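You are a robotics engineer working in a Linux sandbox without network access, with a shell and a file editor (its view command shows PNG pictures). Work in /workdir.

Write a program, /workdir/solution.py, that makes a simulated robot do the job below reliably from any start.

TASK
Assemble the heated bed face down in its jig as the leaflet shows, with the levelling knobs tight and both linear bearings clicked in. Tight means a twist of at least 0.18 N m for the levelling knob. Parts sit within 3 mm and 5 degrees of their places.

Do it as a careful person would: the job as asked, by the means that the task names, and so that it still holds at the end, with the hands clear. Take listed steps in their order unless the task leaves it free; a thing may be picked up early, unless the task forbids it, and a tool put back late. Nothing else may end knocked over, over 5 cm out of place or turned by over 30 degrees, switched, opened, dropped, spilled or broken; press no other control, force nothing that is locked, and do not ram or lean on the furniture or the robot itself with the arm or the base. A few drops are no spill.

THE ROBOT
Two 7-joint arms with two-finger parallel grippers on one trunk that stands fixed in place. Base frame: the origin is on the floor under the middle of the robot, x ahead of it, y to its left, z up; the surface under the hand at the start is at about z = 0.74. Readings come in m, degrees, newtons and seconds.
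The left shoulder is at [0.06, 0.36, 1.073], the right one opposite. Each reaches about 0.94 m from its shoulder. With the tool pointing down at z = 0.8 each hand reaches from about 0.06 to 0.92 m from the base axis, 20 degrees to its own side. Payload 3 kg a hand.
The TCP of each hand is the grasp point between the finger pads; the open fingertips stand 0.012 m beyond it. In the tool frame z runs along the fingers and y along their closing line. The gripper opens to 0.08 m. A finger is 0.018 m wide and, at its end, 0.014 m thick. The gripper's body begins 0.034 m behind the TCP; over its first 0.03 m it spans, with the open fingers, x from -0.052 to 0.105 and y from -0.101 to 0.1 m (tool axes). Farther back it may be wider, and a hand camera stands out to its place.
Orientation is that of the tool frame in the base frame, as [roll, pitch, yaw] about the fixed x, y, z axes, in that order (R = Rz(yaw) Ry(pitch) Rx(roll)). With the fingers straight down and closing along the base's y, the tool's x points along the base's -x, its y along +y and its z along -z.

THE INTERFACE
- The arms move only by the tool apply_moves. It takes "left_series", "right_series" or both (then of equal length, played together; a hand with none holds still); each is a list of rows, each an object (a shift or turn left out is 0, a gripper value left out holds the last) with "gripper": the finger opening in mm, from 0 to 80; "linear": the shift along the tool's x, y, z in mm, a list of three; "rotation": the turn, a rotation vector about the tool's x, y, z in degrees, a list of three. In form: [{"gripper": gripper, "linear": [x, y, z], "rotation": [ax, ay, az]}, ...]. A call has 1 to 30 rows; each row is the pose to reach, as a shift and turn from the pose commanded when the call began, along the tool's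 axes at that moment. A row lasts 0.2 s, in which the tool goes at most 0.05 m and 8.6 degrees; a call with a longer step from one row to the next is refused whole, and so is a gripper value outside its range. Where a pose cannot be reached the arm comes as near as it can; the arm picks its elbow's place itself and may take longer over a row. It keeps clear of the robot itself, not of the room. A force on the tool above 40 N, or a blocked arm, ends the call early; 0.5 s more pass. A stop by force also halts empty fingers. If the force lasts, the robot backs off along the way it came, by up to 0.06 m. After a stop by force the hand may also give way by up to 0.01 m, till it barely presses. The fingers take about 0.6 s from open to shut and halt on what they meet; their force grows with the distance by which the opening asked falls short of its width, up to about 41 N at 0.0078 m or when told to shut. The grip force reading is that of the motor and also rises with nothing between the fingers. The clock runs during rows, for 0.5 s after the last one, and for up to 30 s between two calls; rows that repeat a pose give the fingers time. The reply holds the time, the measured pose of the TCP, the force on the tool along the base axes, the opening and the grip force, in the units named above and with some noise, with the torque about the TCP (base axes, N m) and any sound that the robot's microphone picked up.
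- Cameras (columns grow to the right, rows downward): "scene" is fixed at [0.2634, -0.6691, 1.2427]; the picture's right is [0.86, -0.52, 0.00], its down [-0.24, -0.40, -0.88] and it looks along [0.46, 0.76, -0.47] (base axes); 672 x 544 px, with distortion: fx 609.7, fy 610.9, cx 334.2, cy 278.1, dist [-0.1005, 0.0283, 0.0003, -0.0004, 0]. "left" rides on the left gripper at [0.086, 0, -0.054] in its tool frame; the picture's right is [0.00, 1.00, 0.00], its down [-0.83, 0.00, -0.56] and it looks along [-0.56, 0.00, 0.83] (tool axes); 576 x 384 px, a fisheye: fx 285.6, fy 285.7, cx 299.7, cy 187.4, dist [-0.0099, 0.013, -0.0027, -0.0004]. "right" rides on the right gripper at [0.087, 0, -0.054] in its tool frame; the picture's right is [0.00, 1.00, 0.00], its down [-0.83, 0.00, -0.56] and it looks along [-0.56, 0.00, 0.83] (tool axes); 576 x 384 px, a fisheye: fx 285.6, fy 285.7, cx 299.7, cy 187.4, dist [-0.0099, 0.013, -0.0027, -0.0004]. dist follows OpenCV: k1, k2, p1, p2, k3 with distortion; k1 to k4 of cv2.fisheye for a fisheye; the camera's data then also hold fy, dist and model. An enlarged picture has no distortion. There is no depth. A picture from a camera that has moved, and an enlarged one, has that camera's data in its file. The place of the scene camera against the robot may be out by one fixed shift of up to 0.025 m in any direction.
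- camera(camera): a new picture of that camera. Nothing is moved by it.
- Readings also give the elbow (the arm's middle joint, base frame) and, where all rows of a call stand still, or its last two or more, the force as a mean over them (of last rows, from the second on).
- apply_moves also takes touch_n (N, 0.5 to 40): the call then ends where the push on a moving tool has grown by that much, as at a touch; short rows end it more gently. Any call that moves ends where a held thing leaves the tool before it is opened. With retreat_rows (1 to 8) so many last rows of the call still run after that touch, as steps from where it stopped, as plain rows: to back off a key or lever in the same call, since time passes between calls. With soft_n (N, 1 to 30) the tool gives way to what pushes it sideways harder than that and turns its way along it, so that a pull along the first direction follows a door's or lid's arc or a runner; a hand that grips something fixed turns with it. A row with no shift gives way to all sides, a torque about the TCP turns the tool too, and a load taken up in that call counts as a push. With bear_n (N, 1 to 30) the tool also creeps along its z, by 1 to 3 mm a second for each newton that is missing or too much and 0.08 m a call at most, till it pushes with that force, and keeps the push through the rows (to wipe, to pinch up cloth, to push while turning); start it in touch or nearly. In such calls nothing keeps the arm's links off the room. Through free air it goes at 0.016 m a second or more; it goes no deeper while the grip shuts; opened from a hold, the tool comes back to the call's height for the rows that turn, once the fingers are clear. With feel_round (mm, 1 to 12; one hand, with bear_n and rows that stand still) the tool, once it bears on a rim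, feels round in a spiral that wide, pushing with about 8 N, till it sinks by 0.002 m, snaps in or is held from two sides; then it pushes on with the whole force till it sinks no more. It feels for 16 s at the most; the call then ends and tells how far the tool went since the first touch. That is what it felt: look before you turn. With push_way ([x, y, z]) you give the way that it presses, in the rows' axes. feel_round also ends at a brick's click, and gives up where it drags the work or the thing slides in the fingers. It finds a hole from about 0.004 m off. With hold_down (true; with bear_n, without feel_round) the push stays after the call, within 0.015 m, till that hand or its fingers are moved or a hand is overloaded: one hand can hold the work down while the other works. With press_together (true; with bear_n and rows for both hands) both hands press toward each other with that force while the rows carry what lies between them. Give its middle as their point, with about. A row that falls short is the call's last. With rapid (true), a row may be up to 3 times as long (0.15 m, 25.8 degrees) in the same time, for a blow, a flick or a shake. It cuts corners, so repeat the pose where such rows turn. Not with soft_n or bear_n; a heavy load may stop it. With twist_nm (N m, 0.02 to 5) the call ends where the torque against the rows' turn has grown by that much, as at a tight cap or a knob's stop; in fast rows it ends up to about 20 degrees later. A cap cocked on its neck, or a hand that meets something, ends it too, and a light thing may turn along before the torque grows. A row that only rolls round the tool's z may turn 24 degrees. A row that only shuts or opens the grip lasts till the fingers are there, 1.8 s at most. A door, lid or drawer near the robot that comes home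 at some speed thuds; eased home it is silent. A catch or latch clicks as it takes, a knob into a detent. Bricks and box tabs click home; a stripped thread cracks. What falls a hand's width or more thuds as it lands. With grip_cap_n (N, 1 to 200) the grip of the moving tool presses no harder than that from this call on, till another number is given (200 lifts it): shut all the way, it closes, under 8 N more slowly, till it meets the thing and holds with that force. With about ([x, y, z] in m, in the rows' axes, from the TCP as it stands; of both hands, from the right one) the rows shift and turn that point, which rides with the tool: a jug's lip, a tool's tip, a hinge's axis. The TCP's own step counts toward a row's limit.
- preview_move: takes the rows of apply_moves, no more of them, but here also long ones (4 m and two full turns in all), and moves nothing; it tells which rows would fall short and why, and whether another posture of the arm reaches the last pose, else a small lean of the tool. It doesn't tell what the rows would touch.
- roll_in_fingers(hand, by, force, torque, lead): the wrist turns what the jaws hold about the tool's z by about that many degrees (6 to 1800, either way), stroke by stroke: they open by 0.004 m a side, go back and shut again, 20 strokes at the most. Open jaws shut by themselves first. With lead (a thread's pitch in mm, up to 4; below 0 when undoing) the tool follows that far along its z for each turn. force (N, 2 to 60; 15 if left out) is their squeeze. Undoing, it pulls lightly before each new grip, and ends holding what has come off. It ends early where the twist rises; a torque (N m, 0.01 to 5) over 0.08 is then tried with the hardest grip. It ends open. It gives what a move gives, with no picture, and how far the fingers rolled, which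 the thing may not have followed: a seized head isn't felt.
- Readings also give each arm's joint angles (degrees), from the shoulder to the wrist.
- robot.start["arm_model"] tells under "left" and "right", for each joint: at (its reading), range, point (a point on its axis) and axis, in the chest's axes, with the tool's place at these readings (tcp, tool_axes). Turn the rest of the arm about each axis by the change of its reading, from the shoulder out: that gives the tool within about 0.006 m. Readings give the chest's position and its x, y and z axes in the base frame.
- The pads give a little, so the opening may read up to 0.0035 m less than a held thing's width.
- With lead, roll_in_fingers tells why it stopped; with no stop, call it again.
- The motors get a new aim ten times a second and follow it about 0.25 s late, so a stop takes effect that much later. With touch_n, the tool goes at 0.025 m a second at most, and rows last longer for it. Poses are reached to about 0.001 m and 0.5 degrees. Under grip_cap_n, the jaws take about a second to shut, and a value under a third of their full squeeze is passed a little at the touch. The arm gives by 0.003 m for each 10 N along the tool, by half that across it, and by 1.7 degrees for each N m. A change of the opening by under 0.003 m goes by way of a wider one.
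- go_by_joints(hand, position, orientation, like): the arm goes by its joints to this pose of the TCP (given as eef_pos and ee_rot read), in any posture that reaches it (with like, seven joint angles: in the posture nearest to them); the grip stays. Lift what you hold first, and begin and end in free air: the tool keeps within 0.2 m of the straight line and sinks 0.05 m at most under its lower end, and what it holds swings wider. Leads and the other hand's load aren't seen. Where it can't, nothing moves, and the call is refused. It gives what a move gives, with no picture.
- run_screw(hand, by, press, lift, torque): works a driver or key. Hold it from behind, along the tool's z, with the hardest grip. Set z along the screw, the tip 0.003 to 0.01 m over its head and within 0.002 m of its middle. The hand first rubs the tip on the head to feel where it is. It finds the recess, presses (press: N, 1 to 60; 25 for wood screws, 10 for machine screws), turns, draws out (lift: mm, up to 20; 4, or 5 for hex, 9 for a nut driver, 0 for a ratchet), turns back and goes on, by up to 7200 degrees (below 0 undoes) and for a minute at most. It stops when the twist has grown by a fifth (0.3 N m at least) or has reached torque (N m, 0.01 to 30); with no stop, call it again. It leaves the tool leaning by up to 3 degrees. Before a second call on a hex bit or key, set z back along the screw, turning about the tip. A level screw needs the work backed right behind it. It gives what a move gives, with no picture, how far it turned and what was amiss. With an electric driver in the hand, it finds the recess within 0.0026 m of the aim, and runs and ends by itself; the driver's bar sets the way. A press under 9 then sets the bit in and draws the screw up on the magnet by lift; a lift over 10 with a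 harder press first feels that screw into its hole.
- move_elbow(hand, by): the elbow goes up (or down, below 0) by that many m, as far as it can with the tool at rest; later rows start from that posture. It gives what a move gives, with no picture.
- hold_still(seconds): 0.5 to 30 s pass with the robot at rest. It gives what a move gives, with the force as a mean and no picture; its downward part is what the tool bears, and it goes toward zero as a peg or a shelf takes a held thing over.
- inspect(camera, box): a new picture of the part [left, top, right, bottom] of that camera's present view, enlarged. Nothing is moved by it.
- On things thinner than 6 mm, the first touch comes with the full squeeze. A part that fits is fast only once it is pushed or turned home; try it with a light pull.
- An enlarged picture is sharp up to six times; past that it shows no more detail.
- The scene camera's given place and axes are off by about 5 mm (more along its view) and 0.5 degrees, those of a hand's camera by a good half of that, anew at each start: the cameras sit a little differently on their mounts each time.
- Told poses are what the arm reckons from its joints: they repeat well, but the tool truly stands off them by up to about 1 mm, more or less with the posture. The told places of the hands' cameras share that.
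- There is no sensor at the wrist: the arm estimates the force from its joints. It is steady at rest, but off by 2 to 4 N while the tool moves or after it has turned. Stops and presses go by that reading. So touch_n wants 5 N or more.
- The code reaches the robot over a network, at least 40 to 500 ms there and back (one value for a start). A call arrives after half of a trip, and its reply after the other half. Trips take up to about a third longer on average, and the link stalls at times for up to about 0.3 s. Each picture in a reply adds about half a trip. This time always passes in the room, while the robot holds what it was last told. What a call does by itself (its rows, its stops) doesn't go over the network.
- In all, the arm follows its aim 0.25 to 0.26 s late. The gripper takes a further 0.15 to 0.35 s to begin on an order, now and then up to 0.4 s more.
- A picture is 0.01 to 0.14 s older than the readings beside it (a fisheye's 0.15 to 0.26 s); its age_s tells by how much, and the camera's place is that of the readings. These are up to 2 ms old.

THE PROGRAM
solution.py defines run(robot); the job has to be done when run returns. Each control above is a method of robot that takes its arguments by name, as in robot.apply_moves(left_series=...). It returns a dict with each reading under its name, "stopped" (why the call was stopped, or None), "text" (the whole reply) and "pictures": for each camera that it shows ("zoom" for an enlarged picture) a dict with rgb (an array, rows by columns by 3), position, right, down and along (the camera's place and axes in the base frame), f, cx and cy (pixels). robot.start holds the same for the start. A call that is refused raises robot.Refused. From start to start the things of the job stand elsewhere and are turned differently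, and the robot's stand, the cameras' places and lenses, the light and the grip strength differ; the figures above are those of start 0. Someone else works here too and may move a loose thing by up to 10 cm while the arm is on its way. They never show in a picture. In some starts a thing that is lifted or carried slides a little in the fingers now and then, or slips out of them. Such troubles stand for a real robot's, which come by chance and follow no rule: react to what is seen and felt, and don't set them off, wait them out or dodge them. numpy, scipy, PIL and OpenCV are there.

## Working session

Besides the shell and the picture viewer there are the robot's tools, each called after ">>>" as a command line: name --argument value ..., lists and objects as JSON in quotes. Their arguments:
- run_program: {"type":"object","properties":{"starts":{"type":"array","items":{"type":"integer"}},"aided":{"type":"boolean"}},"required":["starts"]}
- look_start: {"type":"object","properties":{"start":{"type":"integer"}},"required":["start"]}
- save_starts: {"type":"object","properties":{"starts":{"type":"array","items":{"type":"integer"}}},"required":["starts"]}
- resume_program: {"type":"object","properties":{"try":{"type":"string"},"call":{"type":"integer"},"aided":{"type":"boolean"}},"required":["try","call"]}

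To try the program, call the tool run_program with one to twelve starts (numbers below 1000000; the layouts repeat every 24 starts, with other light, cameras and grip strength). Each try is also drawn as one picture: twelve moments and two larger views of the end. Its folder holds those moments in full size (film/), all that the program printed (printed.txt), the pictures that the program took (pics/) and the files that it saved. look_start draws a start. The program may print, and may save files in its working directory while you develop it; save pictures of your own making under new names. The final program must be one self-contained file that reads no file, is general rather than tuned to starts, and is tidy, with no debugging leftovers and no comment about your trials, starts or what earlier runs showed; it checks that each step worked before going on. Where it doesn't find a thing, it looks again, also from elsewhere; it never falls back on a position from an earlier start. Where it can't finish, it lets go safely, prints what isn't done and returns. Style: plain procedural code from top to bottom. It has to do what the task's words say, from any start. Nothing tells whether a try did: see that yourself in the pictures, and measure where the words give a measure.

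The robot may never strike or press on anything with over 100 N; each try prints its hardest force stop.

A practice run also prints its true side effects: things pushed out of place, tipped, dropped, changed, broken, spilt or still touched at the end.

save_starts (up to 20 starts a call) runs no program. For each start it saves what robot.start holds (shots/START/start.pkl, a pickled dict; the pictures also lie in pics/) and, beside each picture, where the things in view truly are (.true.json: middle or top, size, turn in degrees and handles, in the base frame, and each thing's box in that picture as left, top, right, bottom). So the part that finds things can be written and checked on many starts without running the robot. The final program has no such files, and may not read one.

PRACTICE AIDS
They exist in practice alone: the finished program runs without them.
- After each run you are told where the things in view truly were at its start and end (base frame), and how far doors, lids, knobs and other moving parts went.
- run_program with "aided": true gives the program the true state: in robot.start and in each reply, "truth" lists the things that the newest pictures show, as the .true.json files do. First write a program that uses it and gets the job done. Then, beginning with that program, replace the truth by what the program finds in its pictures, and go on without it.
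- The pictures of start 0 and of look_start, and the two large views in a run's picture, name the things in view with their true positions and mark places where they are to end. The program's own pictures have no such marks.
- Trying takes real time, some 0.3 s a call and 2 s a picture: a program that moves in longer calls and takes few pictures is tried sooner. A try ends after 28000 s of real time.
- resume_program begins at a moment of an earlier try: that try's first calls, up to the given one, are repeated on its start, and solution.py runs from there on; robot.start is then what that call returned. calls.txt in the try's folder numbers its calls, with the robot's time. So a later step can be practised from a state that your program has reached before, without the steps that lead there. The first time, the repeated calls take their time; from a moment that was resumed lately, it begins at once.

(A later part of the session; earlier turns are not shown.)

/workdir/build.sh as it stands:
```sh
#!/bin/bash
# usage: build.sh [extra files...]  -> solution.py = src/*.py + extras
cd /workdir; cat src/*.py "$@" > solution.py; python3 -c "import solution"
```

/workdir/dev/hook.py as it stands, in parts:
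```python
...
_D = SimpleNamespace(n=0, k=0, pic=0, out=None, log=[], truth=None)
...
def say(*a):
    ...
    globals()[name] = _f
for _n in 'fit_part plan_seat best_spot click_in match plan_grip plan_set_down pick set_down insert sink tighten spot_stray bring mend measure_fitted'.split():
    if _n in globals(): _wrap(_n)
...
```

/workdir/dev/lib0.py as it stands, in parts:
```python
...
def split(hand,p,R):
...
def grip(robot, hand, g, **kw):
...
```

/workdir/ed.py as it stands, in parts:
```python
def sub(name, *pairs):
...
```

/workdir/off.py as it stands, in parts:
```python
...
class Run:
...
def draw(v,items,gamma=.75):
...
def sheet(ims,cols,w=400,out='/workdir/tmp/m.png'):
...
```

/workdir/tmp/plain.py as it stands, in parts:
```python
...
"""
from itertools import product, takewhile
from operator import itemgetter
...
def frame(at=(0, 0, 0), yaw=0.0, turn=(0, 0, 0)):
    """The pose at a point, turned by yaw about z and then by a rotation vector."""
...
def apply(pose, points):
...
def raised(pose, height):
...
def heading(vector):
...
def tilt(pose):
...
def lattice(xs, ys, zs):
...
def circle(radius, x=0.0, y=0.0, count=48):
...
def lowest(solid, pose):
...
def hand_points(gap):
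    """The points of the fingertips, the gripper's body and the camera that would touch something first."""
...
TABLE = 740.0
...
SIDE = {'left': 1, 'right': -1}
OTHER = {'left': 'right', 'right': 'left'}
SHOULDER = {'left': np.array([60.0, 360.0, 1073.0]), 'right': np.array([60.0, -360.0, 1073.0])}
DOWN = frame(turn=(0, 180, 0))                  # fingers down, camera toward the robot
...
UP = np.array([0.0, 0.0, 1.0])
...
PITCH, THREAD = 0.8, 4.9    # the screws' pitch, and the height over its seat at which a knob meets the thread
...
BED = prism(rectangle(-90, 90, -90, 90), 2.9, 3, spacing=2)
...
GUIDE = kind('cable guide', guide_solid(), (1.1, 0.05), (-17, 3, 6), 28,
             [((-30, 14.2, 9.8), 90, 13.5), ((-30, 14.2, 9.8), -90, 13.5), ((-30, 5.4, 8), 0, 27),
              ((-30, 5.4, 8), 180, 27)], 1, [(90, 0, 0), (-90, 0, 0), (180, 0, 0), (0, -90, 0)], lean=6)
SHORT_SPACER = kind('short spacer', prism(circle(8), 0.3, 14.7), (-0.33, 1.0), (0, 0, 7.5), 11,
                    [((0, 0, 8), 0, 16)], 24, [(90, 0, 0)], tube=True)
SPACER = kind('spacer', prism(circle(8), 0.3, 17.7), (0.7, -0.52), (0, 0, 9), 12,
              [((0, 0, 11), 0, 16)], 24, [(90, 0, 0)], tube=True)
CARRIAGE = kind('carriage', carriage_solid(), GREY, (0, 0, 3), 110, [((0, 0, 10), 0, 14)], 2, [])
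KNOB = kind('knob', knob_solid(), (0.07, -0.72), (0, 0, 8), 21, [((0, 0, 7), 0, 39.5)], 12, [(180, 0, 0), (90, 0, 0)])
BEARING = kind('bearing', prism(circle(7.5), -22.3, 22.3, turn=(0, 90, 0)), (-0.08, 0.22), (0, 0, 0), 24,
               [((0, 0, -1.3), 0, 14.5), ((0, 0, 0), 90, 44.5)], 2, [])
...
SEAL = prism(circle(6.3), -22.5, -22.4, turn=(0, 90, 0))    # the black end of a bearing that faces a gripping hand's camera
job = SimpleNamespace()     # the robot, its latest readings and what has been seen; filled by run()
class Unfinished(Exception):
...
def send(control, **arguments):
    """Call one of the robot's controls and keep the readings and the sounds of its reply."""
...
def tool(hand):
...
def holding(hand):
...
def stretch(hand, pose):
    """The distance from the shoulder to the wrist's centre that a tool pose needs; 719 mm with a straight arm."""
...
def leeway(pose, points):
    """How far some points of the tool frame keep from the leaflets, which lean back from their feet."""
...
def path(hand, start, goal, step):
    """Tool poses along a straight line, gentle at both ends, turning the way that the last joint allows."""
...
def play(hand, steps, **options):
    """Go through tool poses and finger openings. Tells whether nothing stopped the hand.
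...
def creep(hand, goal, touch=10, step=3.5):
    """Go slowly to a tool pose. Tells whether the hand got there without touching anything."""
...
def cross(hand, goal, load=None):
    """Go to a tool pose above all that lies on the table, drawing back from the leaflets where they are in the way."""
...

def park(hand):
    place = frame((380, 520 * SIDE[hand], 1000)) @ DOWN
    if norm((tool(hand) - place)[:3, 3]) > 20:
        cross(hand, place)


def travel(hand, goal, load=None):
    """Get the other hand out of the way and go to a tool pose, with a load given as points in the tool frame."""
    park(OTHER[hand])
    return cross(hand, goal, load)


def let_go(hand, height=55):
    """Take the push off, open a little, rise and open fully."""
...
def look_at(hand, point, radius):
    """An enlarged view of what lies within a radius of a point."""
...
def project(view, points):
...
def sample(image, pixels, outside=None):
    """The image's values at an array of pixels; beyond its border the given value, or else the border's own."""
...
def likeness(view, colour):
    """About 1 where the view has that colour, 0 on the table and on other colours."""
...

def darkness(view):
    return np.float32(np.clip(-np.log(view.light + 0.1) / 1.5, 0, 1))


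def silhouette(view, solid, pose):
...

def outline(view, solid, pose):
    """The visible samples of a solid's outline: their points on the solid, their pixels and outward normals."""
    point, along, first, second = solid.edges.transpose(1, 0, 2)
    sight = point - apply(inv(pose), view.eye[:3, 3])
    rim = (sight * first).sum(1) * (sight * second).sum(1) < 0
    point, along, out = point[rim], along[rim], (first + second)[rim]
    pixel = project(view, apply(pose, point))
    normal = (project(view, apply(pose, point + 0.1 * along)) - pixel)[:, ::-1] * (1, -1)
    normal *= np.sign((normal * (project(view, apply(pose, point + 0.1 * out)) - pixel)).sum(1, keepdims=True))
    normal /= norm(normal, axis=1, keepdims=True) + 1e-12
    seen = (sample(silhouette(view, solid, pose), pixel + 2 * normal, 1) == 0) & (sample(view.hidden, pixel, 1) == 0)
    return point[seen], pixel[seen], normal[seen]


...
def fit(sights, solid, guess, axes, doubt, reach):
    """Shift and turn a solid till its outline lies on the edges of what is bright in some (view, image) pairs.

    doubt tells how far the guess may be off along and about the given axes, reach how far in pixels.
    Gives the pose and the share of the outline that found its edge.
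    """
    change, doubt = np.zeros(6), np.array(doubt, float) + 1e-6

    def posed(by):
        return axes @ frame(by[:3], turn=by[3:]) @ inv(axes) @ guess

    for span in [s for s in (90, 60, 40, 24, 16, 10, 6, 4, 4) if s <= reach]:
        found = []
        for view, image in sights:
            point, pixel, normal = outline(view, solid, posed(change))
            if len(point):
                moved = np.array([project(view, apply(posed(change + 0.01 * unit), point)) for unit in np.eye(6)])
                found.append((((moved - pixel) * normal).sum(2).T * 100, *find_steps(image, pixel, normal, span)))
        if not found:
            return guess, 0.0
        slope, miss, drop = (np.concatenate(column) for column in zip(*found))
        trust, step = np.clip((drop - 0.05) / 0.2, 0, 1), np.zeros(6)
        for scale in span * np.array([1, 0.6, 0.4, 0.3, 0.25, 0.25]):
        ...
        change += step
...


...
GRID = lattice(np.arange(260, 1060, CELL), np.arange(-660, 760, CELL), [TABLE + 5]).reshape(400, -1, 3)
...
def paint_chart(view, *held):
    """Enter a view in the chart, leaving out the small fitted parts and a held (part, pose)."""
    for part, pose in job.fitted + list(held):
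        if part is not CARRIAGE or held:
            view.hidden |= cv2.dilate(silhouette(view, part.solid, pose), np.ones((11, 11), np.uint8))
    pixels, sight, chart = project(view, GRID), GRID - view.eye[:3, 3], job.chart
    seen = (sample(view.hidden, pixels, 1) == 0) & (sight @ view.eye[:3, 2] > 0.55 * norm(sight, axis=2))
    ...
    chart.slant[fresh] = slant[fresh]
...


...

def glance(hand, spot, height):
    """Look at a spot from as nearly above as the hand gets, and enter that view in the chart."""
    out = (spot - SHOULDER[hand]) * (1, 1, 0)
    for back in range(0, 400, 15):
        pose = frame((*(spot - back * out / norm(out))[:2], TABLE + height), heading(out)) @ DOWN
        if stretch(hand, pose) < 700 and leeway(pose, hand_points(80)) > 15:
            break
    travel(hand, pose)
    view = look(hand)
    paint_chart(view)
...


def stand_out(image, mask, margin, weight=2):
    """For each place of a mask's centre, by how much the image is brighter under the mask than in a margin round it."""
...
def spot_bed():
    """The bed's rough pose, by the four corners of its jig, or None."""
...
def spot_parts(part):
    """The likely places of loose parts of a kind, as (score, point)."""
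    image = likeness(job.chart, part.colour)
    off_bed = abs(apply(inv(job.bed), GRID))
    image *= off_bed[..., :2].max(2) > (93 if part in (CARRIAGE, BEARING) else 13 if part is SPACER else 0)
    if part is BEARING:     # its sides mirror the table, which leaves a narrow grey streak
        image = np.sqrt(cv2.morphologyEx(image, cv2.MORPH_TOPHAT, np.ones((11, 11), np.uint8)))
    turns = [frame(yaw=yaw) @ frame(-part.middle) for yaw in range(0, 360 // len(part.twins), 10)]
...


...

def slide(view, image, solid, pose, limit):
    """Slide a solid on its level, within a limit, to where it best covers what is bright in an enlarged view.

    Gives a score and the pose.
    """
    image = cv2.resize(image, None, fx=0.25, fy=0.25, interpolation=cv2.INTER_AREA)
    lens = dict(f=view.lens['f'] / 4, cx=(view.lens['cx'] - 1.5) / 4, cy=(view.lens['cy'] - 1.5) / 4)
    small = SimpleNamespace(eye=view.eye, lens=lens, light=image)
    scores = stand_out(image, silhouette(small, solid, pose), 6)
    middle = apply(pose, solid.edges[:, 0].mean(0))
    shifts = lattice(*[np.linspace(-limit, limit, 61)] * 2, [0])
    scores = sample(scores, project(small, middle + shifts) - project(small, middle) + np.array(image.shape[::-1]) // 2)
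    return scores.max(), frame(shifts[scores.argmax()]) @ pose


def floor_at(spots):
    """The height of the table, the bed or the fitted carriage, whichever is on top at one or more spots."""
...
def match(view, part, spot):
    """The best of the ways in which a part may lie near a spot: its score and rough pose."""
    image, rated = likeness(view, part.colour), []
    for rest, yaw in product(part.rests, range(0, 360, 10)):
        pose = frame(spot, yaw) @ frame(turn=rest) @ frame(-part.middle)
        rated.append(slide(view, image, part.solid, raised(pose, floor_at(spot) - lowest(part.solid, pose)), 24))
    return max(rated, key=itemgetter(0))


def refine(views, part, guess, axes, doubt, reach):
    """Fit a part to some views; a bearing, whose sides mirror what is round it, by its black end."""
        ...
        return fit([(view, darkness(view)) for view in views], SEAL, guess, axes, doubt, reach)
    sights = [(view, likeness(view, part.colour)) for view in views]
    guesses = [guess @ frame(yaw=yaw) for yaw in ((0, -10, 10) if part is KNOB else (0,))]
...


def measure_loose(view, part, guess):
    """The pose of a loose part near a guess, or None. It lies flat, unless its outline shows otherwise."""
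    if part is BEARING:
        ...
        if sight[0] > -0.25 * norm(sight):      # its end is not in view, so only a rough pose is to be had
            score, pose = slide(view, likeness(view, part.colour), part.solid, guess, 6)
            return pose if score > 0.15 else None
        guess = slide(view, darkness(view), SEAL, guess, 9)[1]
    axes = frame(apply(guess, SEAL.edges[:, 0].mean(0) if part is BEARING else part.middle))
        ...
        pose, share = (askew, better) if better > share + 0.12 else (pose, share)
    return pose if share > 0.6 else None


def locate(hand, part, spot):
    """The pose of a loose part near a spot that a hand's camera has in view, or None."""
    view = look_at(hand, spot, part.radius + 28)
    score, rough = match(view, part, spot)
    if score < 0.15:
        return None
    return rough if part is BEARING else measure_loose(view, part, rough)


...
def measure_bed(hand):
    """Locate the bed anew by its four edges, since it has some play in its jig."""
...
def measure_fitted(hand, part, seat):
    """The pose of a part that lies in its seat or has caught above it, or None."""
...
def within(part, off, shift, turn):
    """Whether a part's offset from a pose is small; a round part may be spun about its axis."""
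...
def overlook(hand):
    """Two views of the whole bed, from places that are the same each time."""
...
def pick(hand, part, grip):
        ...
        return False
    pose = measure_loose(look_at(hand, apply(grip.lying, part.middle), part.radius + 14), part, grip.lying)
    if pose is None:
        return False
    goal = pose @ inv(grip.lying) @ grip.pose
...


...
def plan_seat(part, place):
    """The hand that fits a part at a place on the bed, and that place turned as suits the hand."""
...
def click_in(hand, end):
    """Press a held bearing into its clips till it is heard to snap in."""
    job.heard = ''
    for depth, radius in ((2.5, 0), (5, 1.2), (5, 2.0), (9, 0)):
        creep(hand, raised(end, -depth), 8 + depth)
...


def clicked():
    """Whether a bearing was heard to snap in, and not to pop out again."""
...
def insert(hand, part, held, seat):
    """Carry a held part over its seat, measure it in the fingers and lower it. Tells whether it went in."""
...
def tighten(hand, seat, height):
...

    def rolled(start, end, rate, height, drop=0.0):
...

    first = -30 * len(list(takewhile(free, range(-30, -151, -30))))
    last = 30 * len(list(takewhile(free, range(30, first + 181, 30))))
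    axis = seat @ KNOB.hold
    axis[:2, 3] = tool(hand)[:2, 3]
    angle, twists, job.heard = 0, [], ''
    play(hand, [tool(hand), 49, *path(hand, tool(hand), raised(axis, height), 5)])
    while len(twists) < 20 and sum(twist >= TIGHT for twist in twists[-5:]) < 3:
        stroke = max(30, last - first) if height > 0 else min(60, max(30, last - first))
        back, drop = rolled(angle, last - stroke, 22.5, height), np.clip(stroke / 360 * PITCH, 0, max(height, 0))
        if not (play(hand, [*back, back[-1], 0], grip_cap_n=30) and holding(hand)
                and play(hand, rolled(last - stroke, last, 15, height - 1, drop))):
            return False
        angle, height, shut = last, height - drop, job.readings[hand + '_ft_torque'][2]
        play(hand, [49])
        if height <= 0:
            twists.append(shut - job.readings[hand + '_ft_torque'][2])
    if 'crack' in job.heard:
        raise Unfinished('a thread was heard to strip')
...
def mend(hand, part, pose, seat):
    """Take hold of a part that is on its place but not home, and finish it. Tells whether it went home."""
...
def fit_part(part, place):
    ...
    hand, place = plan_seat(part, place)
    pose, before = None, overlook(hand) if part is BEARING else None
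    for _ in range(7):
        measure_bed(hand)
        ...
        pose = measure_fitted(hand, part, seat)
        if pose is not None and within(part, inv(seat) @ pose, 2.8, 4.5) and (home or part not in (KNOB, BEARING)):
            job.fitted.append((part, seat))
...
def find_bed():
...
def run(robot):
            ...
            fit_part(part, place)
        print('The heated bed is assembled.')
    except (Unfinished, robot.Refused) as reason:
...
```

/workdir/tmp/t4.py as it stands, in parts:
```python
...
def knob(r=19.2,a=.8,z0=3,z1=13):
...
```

```bash
cd /workdir && cp -r src src_v018 && cat ed.py && python3 - <<'E'
import glob,re,collections,numpy as np
S=collections.defaultdict(list)
for d in sorted(glob.glob('runs/01[68]*')):
    best={}
    for l in open(d+'/trace.txt'):
        m=re.match(r'== call \d+ \((\w+)',l)
        if m: cur=m[1]
        if '> match' in l: mt=True; sc=float(l.split('-> (')[1].split(',')[0]); n=0
        if '> plan_grip' in l or '> best_spot' in l: mt=False
        m=re.match(r'\s+fit\d+ pic(\d+) refine<measure_(loose|held) at=\[(.*?)\].*q=(.*)',l)
        if m:
            k=(cur,'locate' if mt else m[2],int(m[1])); best.setdefault(k,[]).append(float(m[4]))
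    for (c,w,k),q in best.items(): S[c,w].append(max(q[:3 if c=='knob' else 1]))
for k,v in sorted(S.items()): print(k,len(v),np.sort(v)[:14],np.median(v))
E
```

```text
def sub(name, *pairs):
    import glob
    p=(glob.glob(f'/workdir/src/{name}_*.py') or [name])[0]; s=open(p).read()
    for a,b in zip(pairs[::2],pairs[1::2]):
        assert s.count(a)==1,(p,s.count(a),a)
        s=s.replace(a,b)
    open(p,'w').write(s)
('bearing', 'held') 34 [0. 0. 0. 0. 0. 0. 0. 0. 1. 1. 1. 1. 1. 1.] 1.0
('bearing', 'loose') 33 [0. 1. 1. 1. 1. 1. 1. 1. 1. 1. 1. 1. 1. 1.] 1.0
('cable', 'held') 34 [0.24 0.81 0.83 0.84 0.86 0.88 0.9  0.9  0.91 0.91 0.92 0.93 0.93 0.93] 0.94
('cable', 'locate') 39 [0.43 0.54 0.71 0.84 0.85 0.87 0.88 0.88 0.88 0.9  0.9  0.9  0.9  0.91] 0.92
('cable', 'loose') 39 [0.   0.75 0.76 0.87 0.88 0.89 0.89 0.9  0.9  0.91 0.91 0.92 0.93 0.95] 0.96
('carriage', 'held') 16 [0.37 0.81 0.85 0.86 0.86 0.91 0.91 0.93 0.93 0.95 0.95 0.95 0.95 0.95] 0.93
('carriage', 'locate') 20 [0.33 0.35 0.37 0.97 0.97 0.98 0.98 0.98 0.98 0.98 0.98 0.98 0.98 0.98] 0.98
('carriage', 'loose') 17 [1. 1. 1. 1. 1. 1. 1. 1. 1. 1. 1. 1. 1. 1.] 1.0
('knob', 'held') 67 [0.54 0.67 0.79 0.79 0.82 0.83 0.83 0.83 0.84 0.89 0.89 0.89 0.89 0.9 ] 1.0
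('knob', 'locate') 90 [0.17 0.19 0.29 0.33 0.39 0.54 0.6  0.63 0.68 0.68 0.69 0.72 0.74 0.8 ] 0.99
('knob', 'loose') 82 [0.18 0.18 0.19 0.19 0.2  0.21 0.26 0.62 0.66 0.91 0.95 0.97 0.97 0.98] 1.0
('short', 'held') 24 [0.48 0.97 0.97 1.   1.   1.   1.   1.   1.   1.   1.   1.   1.   1.  ] 1.0
('short', 'locate') 31 [0.8  0.86 0.93 0.96 0.97 0.99 0.99 0.99 0.99 1.   1.   1.   1.   1.  ] 1.0
('short', 'loose') 31 [0.   0.87 1.   1.   1.   1.   1.   1.   1.   1.   1.   1.   1.   1.  ] 1.0
('spacer', 'held') 76 [0.49 0.59 0.87 0.94 1.   1.   1.   1.   1.   1.   1.   1.   1.   1.  ] 1.0
('spacer', 'locate') 106 [0.32 0.35 0.35 0.37 0.38 0.39 0.4  0.41 0.43 0.44 0.5  0.77 0.94 0.95] 1.0
('spacer', 'loose') 95 [0.72 0.84 0.88 0.9  0.98 0.98 0.98 0.98 0.98 1.   1.   1.   1.   1.  ] 1.0
```

```bash
cd /workdir && python3 - <<'E'
from ed import sub
sub('a','from itertools import product, takewhile','from contextlib import suppress\nfrom itertools import product, takewhile')
sub('b','''def park(hand):
    place = frame((380, 520 * SIDE[hand], 1000)) @ DOWN
    if norm((tool(hand) - place)[:3, 3]) > 20:
        cross(hand, place)
''','''def wound(hand):
    """Whether the upper arm has turned so far about itself that it costs reach."""
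    return abs(job.readings[hand + '_joint angles'][2]) > 70


def park(hand):
    place = frame((500, 540 * SIDE[hand], 980)) @ DOWN
    if norm((tool(hand) - place)[:3, 3]) > 20 and cross(hand, place) and wound(hand):
        with suppress(job.robot.Refused):
            send('go_by_joints', hand=hand, position=job.readings[hand + '_eef_pos'],
                 orientation=job.readings[hand + '_ee_rot'], like=job.robot.start[hand + '_joint angles'])
            job.aim[hand] = tool(hand)
''','''    park(OTHER[hand])
    return cross''','''    park(OTHER[hand])
    if load is None and wound(hand):
        park(hand)
    return cross''')
sub('c','''def outline(view, solid, pose):''','''def hide(view, things):
    """Mask some (part, pose) pairs in a view."""
    for part, pose in things:
        view.hidden |= cv2.dilate(silhouette(view, part.solid, pose), np.ones((11, 11), np.uint8))


def outline(view, solid, pose):''',
'''def darkness(view):''','''def dimness(view):
    """About 1 on the bed and 0 on the carriage, which is as grey as the bed but brighter."""
    return np.float32(np.clip((0.85 - view.light) / 0.25, 0, 1))


def darkness(view):''')
sub('d','''    for part, pose in job.fitted + list(held):
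        if part is not CARRIAGE or held:
            view.hidden |= cv2.dilate(silhouette(view, part.solid, pose), np.ones((11, 11), np.uint8))
''','''    hide(view, [(part, pose) for part, pose in job.fitted if part is not CARRIAGE] + list(held))
''','''    image = likeness(job.chart, part.colour)
    off_bed = abs(apply(inv(job.bed), GRID))
    image *= off_bed[..., :2].max(2) > (93 if part in (CARRIAGE, BEARING) else 13 if part is SPACER else 0)
    if part is BEARING:     # its sides mirror the table, which leaves a narrow grey streak
''','''    image, off_bed = likeness(job.chart, part.colour), abs(apply(inv(job.bed), GRID))[..., :2]
    if part is SPACER:      # the tape in the middle of the bed has its colour
        image[off_bed.max(2) < 13] *= 0.3
    elif part is CARRIAGE:
        image *= 1 - dimness(job.chart) * (off_bed.max(2) < 93)
    elif part is BEARING:   # its sides mirror the table, which leaves a narrow grey streak
        image[off_bed.max(2) < 93] = 0
''','''def glance(hand, spot, height):
    """Look at a spot from as nearly above as the hand gets, and enter that view in the chart."""
    out = (spot - SHOULDER[hand]) * (1, 1, 0)
    for back in range(0, 400, 15):
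        pose = frame((*(spot - back * out / norm(out))[:2], TABLE + height), heading(out)) @ DOWN
        if stretch(hand, pose) < 700 and leeway(pose, hand_points(80)) > 15:
            break
    travel(hand, pose)
''','''def hover(hand, spot, height, twist=0):
    """Bring a hand as nearly over a spot as it gets."""
    out = (spot - SHOULDER[hand]) * (1, 1, 0)
    for back in range(0, 400, 15):
        pose = frame((*(spot - back * out / norm(out))[:2], TABLE + height), heading(out) + twist * SIDE[hand]) @ DOWN
        if stretch(hand, pose) < 700 and leeway(pose, hand_points(80)) > 15:
            break
    travel(hand, pose)


def glance(hand, spot, height):
    """Look at a spot from above and enter that view in the chart."""
    hover(hand, spot, height)
''')
sub('e','''def slide(view, image, solid, pose, limit):''','''def showing(view, part):
    """About 1 where an enlarged view may show a part of some kind, and 0 elsewhere."""
    image = likeness(view, part.colour)
    return image * (1 - dimness(view) * silhouette(view, BED, job.bed)) if part is CARRIAGE else image


def shrunk(view, image):
    """An enlarged view at a quarter of its size, with what is not masked of an image as its light."""
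    lens = dict(f=view.lens['f'] / 4, cx=(view.lens['cx'] - 1.5) / 4, cy=(view.lens['cy'] - 1.5) / 4)
    light = cv2.resize(image * (view.hidden == 0), None, fx=0.25, fy=0.25, interpolation=cv2.INTER_AREA)
    return SimpleNamespace(eye=view.eye, lens=lens, light=light)


def slide(small, solid, pose, limit):''',
'''    """Slide a solid on its level, within a limit, to where it best covers what is bright in an enlarged view.

    Gives a score and the pose.
    """
    image = cv2.resize(image, None, fx=0.25, fy=0.25, interpolation=cv2.INTER_AREA)
    lens = dict(f=view.lens['f'] / 4, cx=(view.lens['cx'] - 1.5) / 4, cy=(view.lens['cy'] - 1.5) / 4)
    small = SimpleNamespace(eye=view.eye, lens=lens, light=image)
    scores = stand_out(image, silhouette(small, solid, pose), 6)
''','''    """Slide a solid on its level to where it best covers what is bright in a shrunk view: its score and pose."""
    scores = stand_out(small.light, silhouette(small, solid, pose), 6)
''','''    scores = sample(scores, project(small, middle + shifts) - project(small, middle) + np.array(image.shape[::-1]) // 2)
''','''    centre = np.array(scores.shape[::-1]) // 2
    scores = sample(scores, centre + project(small, middle + shifts) - project(small, middle))
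''','''    image, rated = likeness(view, part.colour), []
''','''    small, rated = shrunk(view, showing(view, part)), []
''','slide(view, image, part.solid, raised(pose','slide(small, part.solid, raised(pose',
'''    sights = [(view, likeness(view, part.colour)) for view in views]''','''    sights = [(view, showing(view, part)) for view in views]''',
'''def measure_loose(view, part, guess):
    """The pose of a loose part near a guess, or None. It lies flat, unless its outline shows otherwise."""''',
'''def measure_loose(view, part, guess):
    """The pose of a loose part that lies about as guessed, and the share of its outline that fits."""''',
'''            return guess
''','''            return guess, 1.0
''','''slide(view, likeness(view, part.colour), part.solid, guess, 6)
            return pose if score > 0.15 else None
        guess = slide(view, darkness(view), SEAL, guess, 9)[1]''','''slide(shrunk(view, showing(view, part)), part.solid, guess, 6)
            return pose, float(score > 0.15)
        guess = slide(shrunk(view, darkness(view)), SEAL, guess, 9)[1]''',
'''    return pose if share > 0.6 else None


def locate(hand, part, spot):
    """The pose of a loose part near a spot that a hand's camera has in view, or None."""
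    view = look_at(hand, spot, part.radius + 28)
    score, rough = match(view, part, spot)
    if score < 0.15:
        return None
    return rough if part is BEARING else measure_loose(view, part, rough)
''','''    return pose, share


def face_up(views, pose):
    """A knob's pose, turned over if the shading shows its hub on the other face; the outline hardly tells."""
    sights = [apply(inv(pose), view.eye[:3, 3]) - KNOB.middle for view in views]
    rise, view = max(zip([sight[2] / norm(sight) for sight in sights], views), key=lambda pair: abs(pair[0]))
    rings = [np.c_[circle(radius), np.full(48, 13 if rise > 0 else 3.4)] for radius in np.arange(5, 11, 0.5)]
    hub = np.median(np.ptp(sample(np.log(view.light), project(view, apply(pose, rings))), axis=0)) > 0.24
    return pose @ frame((0, 0, 16.4), turn=(180, 0, 0)) if abs(rise) > 0.25 and hub == (rise > 0) else pose


def match_askew(views, part, spot):
    """The pose of a part that leans or hangs on something near a spot, and the share of its outline that fits."""
    smalls = [shrunk(view, showing(view, part)) for view in views]
    points, cover = (spot + lattice(range(-40, 41, 2), range(-40, 41, 2), range(0, 48, 2))).reshape(41, -1, 3), 0
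    for small in smalls:
        blur = small.lens['f'] * part.radius / 2 / norm(spot - small.eye[:3, 3])
        blurred = cv2.GaussianBlur(small.light, (0, 0), blur, borderType=cv2.BORDER_CONSTANT)
        cover += np.log(sample(blurred, project(small, points), 0) + 0.01)
    middle, rated = frame(points.reshape(-1, 3)[cover.argmax()]), []
    for yaw, lean, spin in product(range(0, 360, 20), range(0, 181, 20), range(0, 360 // len(part.twins), 30)):
        pose = middle @ frame(yaw=yaw) @ frame(yaw=spin, turn=(lean, 0, 0)) @ frame(-part.middle)
        if lowest(part.solid, pose) > TABLE - 8:
            rated.append((sum(np.sum(silhouette(small, part.solid, pose) * (small.light - 0.4)) for small in smalls), pose))
    return max((refine(views, part, pose, middle, (5, 5, 5, 15, 15, 15), 60)
                for score, pose in sorted(rated, key=itemgetter(0))[-6:] if score > 0), key=itemgetter(1), default=(middle, 0))


def look_for(hand, part, spot, margin):
    """An enlarged view round a spot, with the fitted parts of a kind masked."""
    view = look_at(hand, spot, part.radius + margin)
    hide(view, [(other, pose) for other, pose in job.fitted if other is part])
    return view


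def locate(hand, part, spot):
    """The pose of a loose part near the spot that a hand hovers over, or None. In doubt it looks from two sides."""
    view = look_for(hand, part, spot, 28)
    score, pose = match(view, part, spot)
    if part is BEARING:
        return pose if score > 0.15 else None
    if part is KNOB:
        pose = face_up([view], pose)
    pose, share = measure_loose(view, part, raised(pose, floor_at(spot) - lowest(part.solid, pose)))
    if share > 0.8 and score > 0.15:
        return pose
    views = [look_for(hand, part, spot + 20 * UP, 45)]
    hover(hand, spot, tool(hand)[2, 3] - TABLE, -90)
    views.append(look_for(hand, part, spot + 20 * UP, 45))
    pose, share = match_askew(views, part, spot)
    if share < 0.62:
        return None
    return face_up(views, pose) if part is KNOB else pose
''')
sub('f','''    pose = measure_loose(look_at(hand, apply(grip.lying, part.middle), part.radius + 14), part, grip.lying)
    if pose is None:
''','''    pose, share = measure_loose(look_at(hand, apply(grip.lying, part.middle), part.radius + 14), part, grip.lying)
    if share < 0.6:
''')
sub('g','''    job.heard = ''
    for depth''','''    for depth''',
'''    last = 30 * len(list(takewhile(free, range(30, first + 181, 30))))
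    axis = seat @ KNOB.hold
    axis[:2, 3] = tool(hand)[:2, 3]
    angle, twists, job.heard = 0, [], ''
''','''    last = max(first + 30, 30 * len(list(takewhile(free, range(30, min(first + 181, 151), 30)))))
    axis, twists = seat @ KNOB.hold, []
    axis[:2, 3] = tool(hand)[:2, 3]
''','''        stroke = max(30, last - first) if height > 0 else min(60, max(30, last - first))
        back, drop = rolled(angle, last - stroke, 22.5, height), np.clip(stroke / 360 * PITCH, 0, max(height, 0))
        if not (play(hand, [*back, back[-1], 0], grip_cap_n=30) and holding(hand)
                and play(hand, rolled(last - stroke, last, 15, height - 1, drop))):
            return False
        angle, height, shut = last, height - drop, job.readings[hand + '_ft_torque'][2]
        play(hand, [49])
        if height <= 0:
            twists.append(shut - job.readings[hand + '_ft_torque'][2])
''','''        back = rolled(heading((inv(axis) @ job.aim[hand])[:3, 0]), first, 22.5, height)
        if not (play(hand, [*back, back[-1], 0], grip_cap_n=30) and holding(hand)):
            return False
        stroke = min(last - first, max(height / PITCH * 360 + 1, 35 + 10 * (len(twists) % 3)))
        drop = min(stroke / 360 * PITCH, height)
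        turned = play(hand, rolled(first, first + stroke, 15 if height else 10, height - 1, drop))
        height, shut = height - drop, job.readings[hand + '_ft_torque'][2]
        play(hand, [49])
        if height <= 0:
            twists.append(shut - job.readings[hand + '_ft_torque'][2])
        elif not turned:
            return False
''','''    pose, before = None, overlook(hand) if part is BEARING else None
''','''    before = overlook(hand) if part is BEARING else None
    pose, job.heard = None, ''
''','''        if pose is not None and within(part, inv(seat) @ pose, 2.8, 4.5) and (home or part not in (KNOB, BEARING)):''',
'''        fast = clicked() if part is BEARING else home or part is not KNOB
        if pose is not None and fast and within(part, inv(seat) @ pose, 2.8, 4.5):''',
'''        print('The heated bed is assembled.')''','''        measure_bed(plan_seat(*steps[-1])[0])
        print('The heated bed is assembled.')''')
sub('dev/hook.py','click_in match ','click_in match match_askew face_up ')
E
cat > tmp/a1.py <<'E'
import sys,time; sys.path.insert(0,'/workdir')
from off import *
def load(run,call):
    r=Run(run); s=pickle.load(open(r.dir+f'/state{call}.pkl','rb')); vars(job).update(s)
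    P={p.name:p for p in (GUIDE,SHORT_SPACER,SPACER,CARRIAGE,KNOB,BEARING)}
    job.fitted=[(P[p.name],T) for p,T in job.fitted]; return r
if __name__=='__main__':
  ims=[]
  for run,call,part,ks,spot in (('018_start29',951,KNOB,(298,299),(614,96,745)),('018_start35',853,KNOB,(268,269),(650,172,745)),('018_start3',310,SPACER,(136,122),(638,112,745)),('018_start29',116,SHORT_SPACER,(69,55),(748,120,745))):
    r=load(run,call); vs=[r.view(k) for k in ks]; t=time.time()
    pose,q=match_askew(vs,part,np.array(spot,float))
    if part is KNOB: pose=face_up(vs,pose)
    print(run,apply(pose,part.middle),tilt(pose),q,time.time()-t); ims+=[draw(v,[(part.solid,pose)]) for v in vs]
  sheet(ims,4,330)
E
python3 tmp/a1.py; grep "DROP knob" runs/018_start35/trace.txt
```

```text
018_start29 [615.2   98.97 760.27] 45.769786906195556 0.4267241379310345 0.538006067276001
018_start35 [642.3  172.63 779.6 ] 44.85925431885849 0.7142857142857143 0.5540003776550293
018_start3 [639.8  123.35 781.09] 37.346853302702925 0.8695652173913043 0.2013871669769287
018_start29 [719.41 121.62 779.58] 132.55502341001736 1.0 0.17476916313171387
  DROP knob 0 [([0.773, 0.04, 0.747], -32.0, 0), ([0.776, 0.17, 0.775], 58.0, 0), ([0.652, -0.119, 0.747], 43.0, 0), ([0.794, 0.394, 0.747], -9.0, 0)]
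  DROP knob 0 [([0.642, 0.172, 0.779], -39.0, 44), ([0.775, 0.17, 0.77], -56.0, 0), ([0.635, 0.311, 0.77], -44.0, 0), ([0.775, 0.31, 0.77], -109.0, 0)]
```

View /workdir/tmp/m.png

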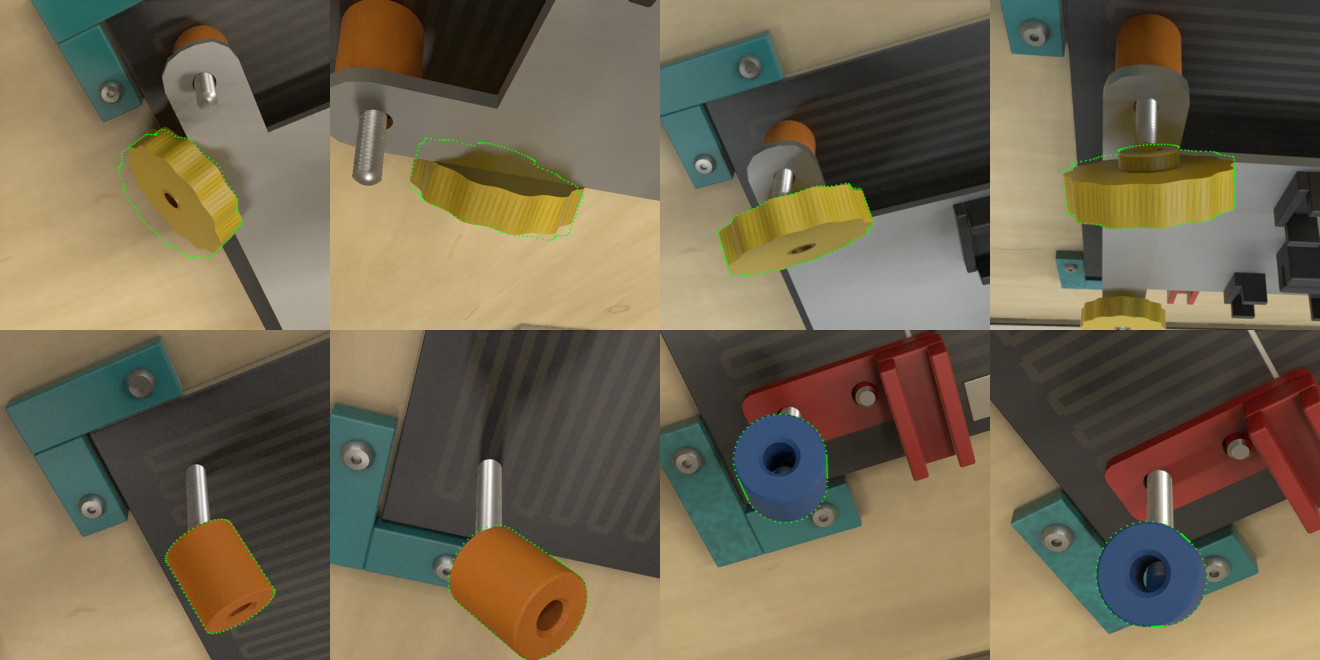

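```bash
cd /workdir && python3 - <<'E'
from ed import sub
fl='''def floor_at(spots):
    """The height of the table, the bed or the fitted carriage, whichever is on top at one or more spots."""
    x, y, _ = np.moveaxis(abs(apply(inv(job.bed), spots)), -1, 0)
    carriage = any(part is CARRIAGE for part, _ in job.fitted) & (np.maximum(x, y) < 80) & ((x < 50) | (y > 60))
    return TABLE + 3 * (np.maximum(x, y) < 90) + 21 * carriage


'''
sub('e',fl,'')
sub('c','def outline(view, solid, pose):',fl+'''def under_carriage(view, points):
    """Which points the fitted carriage hides in a view."""
    sight, depth = view.eye[:3, 3] - points, TABLE + 23 - points[:, 2]
    return (depth > 3) & (floor_at(points + sight * (depth / sight[:, 2])[:, None]) > TABLE + 3)


def outline(view, solid, pose):''','''    return point[seen], pixel[seen]''','''    seen &= ~under_carriage(view, apply(pose, point))
    return point[seen], pixel[seen]''')
sub('g','''        job.bed = spot_bed()
        if job.bed is not None:
''','''        pose = spot_bed()
        if pose is not None:
            job.bed = pose
''','job.backdrop, job.fitted, job.surveys = GRID[-1, :, 0], [], 0','job.bed, job.backdrop, job.fitted, job.surveys = frame(), GRID[-1, :, 0], [], 0')
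E
python3 tmp/a1.py
cat > tmp/a2.py <<'E'
"""replay all first-view locates + held carriage offline"""
import sys; sys.path.insert(0,'/workdir/tmp')
from a1 import *
import off
from multiprocessing import Pool
P={p.name:p for p in (GUIDE,SHORT_SPACER,SPACER,CARRIAGE,KNOB,BEARING)}
def one(d):
    out=[]; L=open(d+'/trace.txt').read().split('\n'); n=0
    for i,l in enumerate(L):
        m=re.match(r'== call (\d+)',l)
        if m: r=load(d.split('/')[-1],m[1])
        m=re.match(r'  > match\(\.\., (knob|carriage), \[(.*?)\]',l)
        k=re.search(r'pic(\d+)',L[i+1]) if m else None
        if k:
            part,spot,k=P[m[1]],np.array(m[2].split(),float),int(k[1]); view=r.view(k); n+=1
            hide(view,[(o,p) for o,p in job.fitted if o is part])
            score,pose=match(view,part,spot)
            if part is KNOB: pose=face_up([view],pose)
            pose,share=measure_loose(view,part,raised(pose,floor_at(spot)-lowest(part.solid,pose)))
            t=min((t for t in job.readings['truth'] if part.name in t['name']),key=lambda t:norm(np.array(t['centre'])*1000-spot))
            e=norm((np.array(t['centre'])*1000-apply(pose,part.middle))[:2])
            if share<.85 or abs(t['tilt']-tilt(pose))>10 or e>3: out.append(f"{d[-7:]} {k} {part.name} sc{score:.2f} q{share:.2f} tilt {tilt(pose):.0f}/{t['tilt']} e{e:.0f}")
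    return n,out
R=Pool(4).map(one,sorted(glob.glob('/workdir/runs/01[68]*')))
print(sum(n for n,_ in R)); print('\n'.join(o for _,O in R for o in O))
E
nproc; time python3 tmp/a2.py
```

```text
018_start29 [615.17 100.55 758.57] 125.74609804518396 0.978494623655914 0.5302596092224121
018_start35 [642.3  172.63 779.6 ] 44.85925431885849 0.7142857142857143 0.4987356662750244
018_start3 [639.8  123.35 781.09] 37.346853302702925 0.8695652173913043 0.20381855964660645
018_start29 [719.41 121.62 779.58] 132.55502341001736 1.0 0.2130587100982666
2multiprocessing.pool.RemoteTraceback: 
"""
Traceback (most recent call last):
  File "/workdir/tmp/a2.py", line 11, in one
    if m: r=load(d.split('/')[-1],m[1])
            ~~~~^^^^^^^^^^^^^^^^^^^^^^^
  File "/workdir/tmp/a1.py", line 6, in load
    job.fitted=[(P[p.name],T) for p,T in job.fitted]; return r
                   ^^^^^^
AttributeError: 'types.SimpleNamespace' object has no attribute 'name'
"""

The above exception was the direct cause of the following exception:

Traceback (most recent call last):
  File "/workdir/tmp/a2.py", line 24, in <module>
    R=Pool(4).map(one,sorted(glob.glob('/workdir/runs/01[68]*')))
AttributeError: 'types.SimpleNamespace' object has no attribute 'name'

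real	0m14.851s
user	0m26.130s
sys	0m0.884s
```

```bash
cd /workdir && python3 - <<'E'
from ed import sub
sub('tmp/a1.py',"job.fitted=[(P[p.name],T) for p,T in job.fitted]","job.fitted=[(p,T) for p,(_,T) in zip([GUIDE,SHORT_SPACER]+[SPACER]*3+[CARRIAGE]+[KNOB]*4+[BEARING]*2,job.fitted)] if '018' in run else []")
E
time python3 tmp/a2.py
```

```text
110
start29 298 knob sc0.68 q0.77 tilt 86/54 e1
start29 302 knob sc0.66 q0.65 tilt 90/54 e1
start29 314 knob sc0.66 q0.77 tilt 85/54 e1
start29 318 knob sc0.66 q0.71 tilt 90/54 e2
start29 330 knob sc0.70 q0.65 tilt 90/54 e1
start29 334 knob sc0.68 q0.74 tilt 90/54 e1
_start3 204 carriage sc0.23 q0.36 tilt 15/9 e35
_start3 218 carriage sc0.23 q0.12 tilt 0/9 e39
_start3 232 carriage sc0.23 q0.37 tilt 8/9 e32
start35 256 knob sc0.46 q0.55 tilt 100/44 e11
start35 258 knob sc0.32 q0.51 tilt 93/44 e2
start35 268 knob sc0.52 q0.75 tilt 69/44 e2
start35 280 knob sc0.50 q0.61 tilt 65/44 e2
start35 282 knob sc0.52 q0.60 tilt 96/44 e1
real	0m35.178s
user	1m5.301s
sys	0m2.044s
```

```bash
cd /workdir
cat > dev/e8.py <<'E'

def _tr(tag, *names):
    say('  TRUTH', tag, [(t['name'][-8:], t['centre'], t['yaw'], t['tilt']) for t in job.readings['truth'] if any(n in t['name'] for n in names)])
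def _pull(hand, seat):
    grip = seat @ BEARING.hold
    travel(hand, raised(grip, 30)); play(hand, [22]); creep(hand, grip); play(hand, [0], grip_cap_n=200); _tr('gripped', 'bearing', 'carriage')
    here = tool(hand)
    creep(hand, raised(here, 4), 12, 1); _tr('pulled', 'bearing', 'carriage')
    creep(hand, here, 12, 1); _tr('back', 'bearing', 'carriage')
def _run(robot):
    job.robot, job.readings = robot, dict(robot.start)
    find_bed()
    st = _pickle.load(open('/workdir/runs/018_start29/state1245.pkl', 'rb'))
    job.fitted = [(p, T) for p, (_, T) in zip([GUIDE, SHORT_SPACER] + [SPACER] * 3 + [CARRIAGE] + [KNOB] * 3, st['fitted'])]
    job.heard = 'snap pop'
    hand, place = plan_seat(BEARING, frame((37, 0, 34.5), -90))
    measure_bed(hand); seat = job.bed @ place
    mend(hand, BEARING, measure_fitted(hand, BEARING, seat), seat); say('  HEARD', job.heard)
    _pull(hand, seat); let_go(hand); say('  HEARD', job.heard)
    for h in SIDE:
        travel(h, frame((560, 300 * SIDE[h], 1000)) @ DOWN)
        try:
            send('go_by_joints', hand=h, position=job.readings[h + '_eef_pos'], orientation=job.readings[h + '_ee_rot'], like=[SIDE[h] * 120, -48, -116 * SIDE[h], 120, -50 * SIDE[h], 58, -40]); job.aim[h] = tool(h)
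        except robot.Refused as e: say('  REFUSED', e)
        say('  Q', job.readings[h + '_joint angles']); park(h); say('  Q', job.readings[h + '_joint angles'])
    _D.bad = 0; _D.s0 = job.surveys
    try: _fp0(KNOB, frame((-70, -70, 24)))
    except Unfinished as e: print(e)
_fp0 = fit_part
E
echo 018_start29/state1245.pkl > tmp/resume.txt; ./build.sh dev/hook.py dev/e8.py
```

```text
(no output)
```

>>> resume_program --try "018_start29" --call 1245 --aided true

```text
start 29: the program ran to its end; ended at 2170 s after 128 calls; force stops 0; side effects: none; picture: runs/019_start29/film.png
truly, at the start (base frame, m): cable guide middle [0.563, -0.024, 0.747], turned -24.0 degrees; short silicone spacer middle [0.663, -0.037, 0.747], turned 9.0 degrees; silicone spacer middle [0.908, -0.115, 0.749], turned 48.0 degrees; silicone spacer middle [0.594, 0.036, 0.749], turned -110.0 degrees; silicone spacer middle [0.444, 0.091, 0.749], turned 114.0 degrees; bed carriage middle [0.511, 0.421, 0.749], turned -94.0 degrees; linear bearing middle [0.484, 0.066, 0.747], turned 78.0 degrees; linear bearing middle [0.687, -0.165, 0.747], turned -1.0 degrees; levelling knob middle [0.771, 0.017, 0.747], turned -64.0 degrees; levelling knob middle [0.528, -0.134, 0.747], turned 175.0 degrees; levelling knob middle [0.468, -0.018, 0.747], turned -11.0 degrees; levelling knob middle [0.76, 0.342, 0.747], turned -19.0 degrees; heated bed middle [0.655, 0.19, 0.758], turned -90.0 degrees; pinned planet carrier middle [0.58, -0.295, 0.755], turned -70.0 degrees; leaflet middle [0.913, 0.173, 0.873], turned -91.0 degrees; bare stepper motor middle [0.57, -0.405, 0.771], turned -86.0 degrees
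truly, at the end (base frame, m): cable guide middle [0.73, 0.134, 0.75], turned -89.0 degrees; short silicone spacer middle [0.724, 0.12, 0.753], turned 105.0 degrees; silicone spacer middle [0.585, 0.121, 0.752], turned 116.0 degrees; silicone spacer middle [0.585, 0.261, 0.752], turned -84.0 degrees; silicone spacer middle [0.725, 0.26, 0.752], turned -121.0 degrees; bed carriage middle [0.655, 0.19, 0.77], turned 90.0 degrees; linear bearing middle [0.635, 0.153, 0.771], turned 82.0 degrees; linear bearing middle [0.692, 0.19, 0.775], turned -90.0 degrees; levelling knob middle [0.585, 0.121, 0.77], turned -160.0 degrees; levelling knob middle [0.585, 0.261, 0.77], turned 135.0 degrees; levelling knob middle [0.724, 0.12, 0.77], turned -69.0 degrees; levelling knob middle [0.725, 0.26, 0.77], turned -138.0 degrees; heated bed middle [0.655, 0.19, 0.758], turned -90.0 degrees; bare stepper motor middle [0.57, -0.405, 0.771], turned -86.0 degrees; leaflet middle [0.913, 0.173, 0.873], turned -91.0 degrees; pinned planet carrier middle [0.58, -0.295, 0.755], turned -70.0 degrees
```

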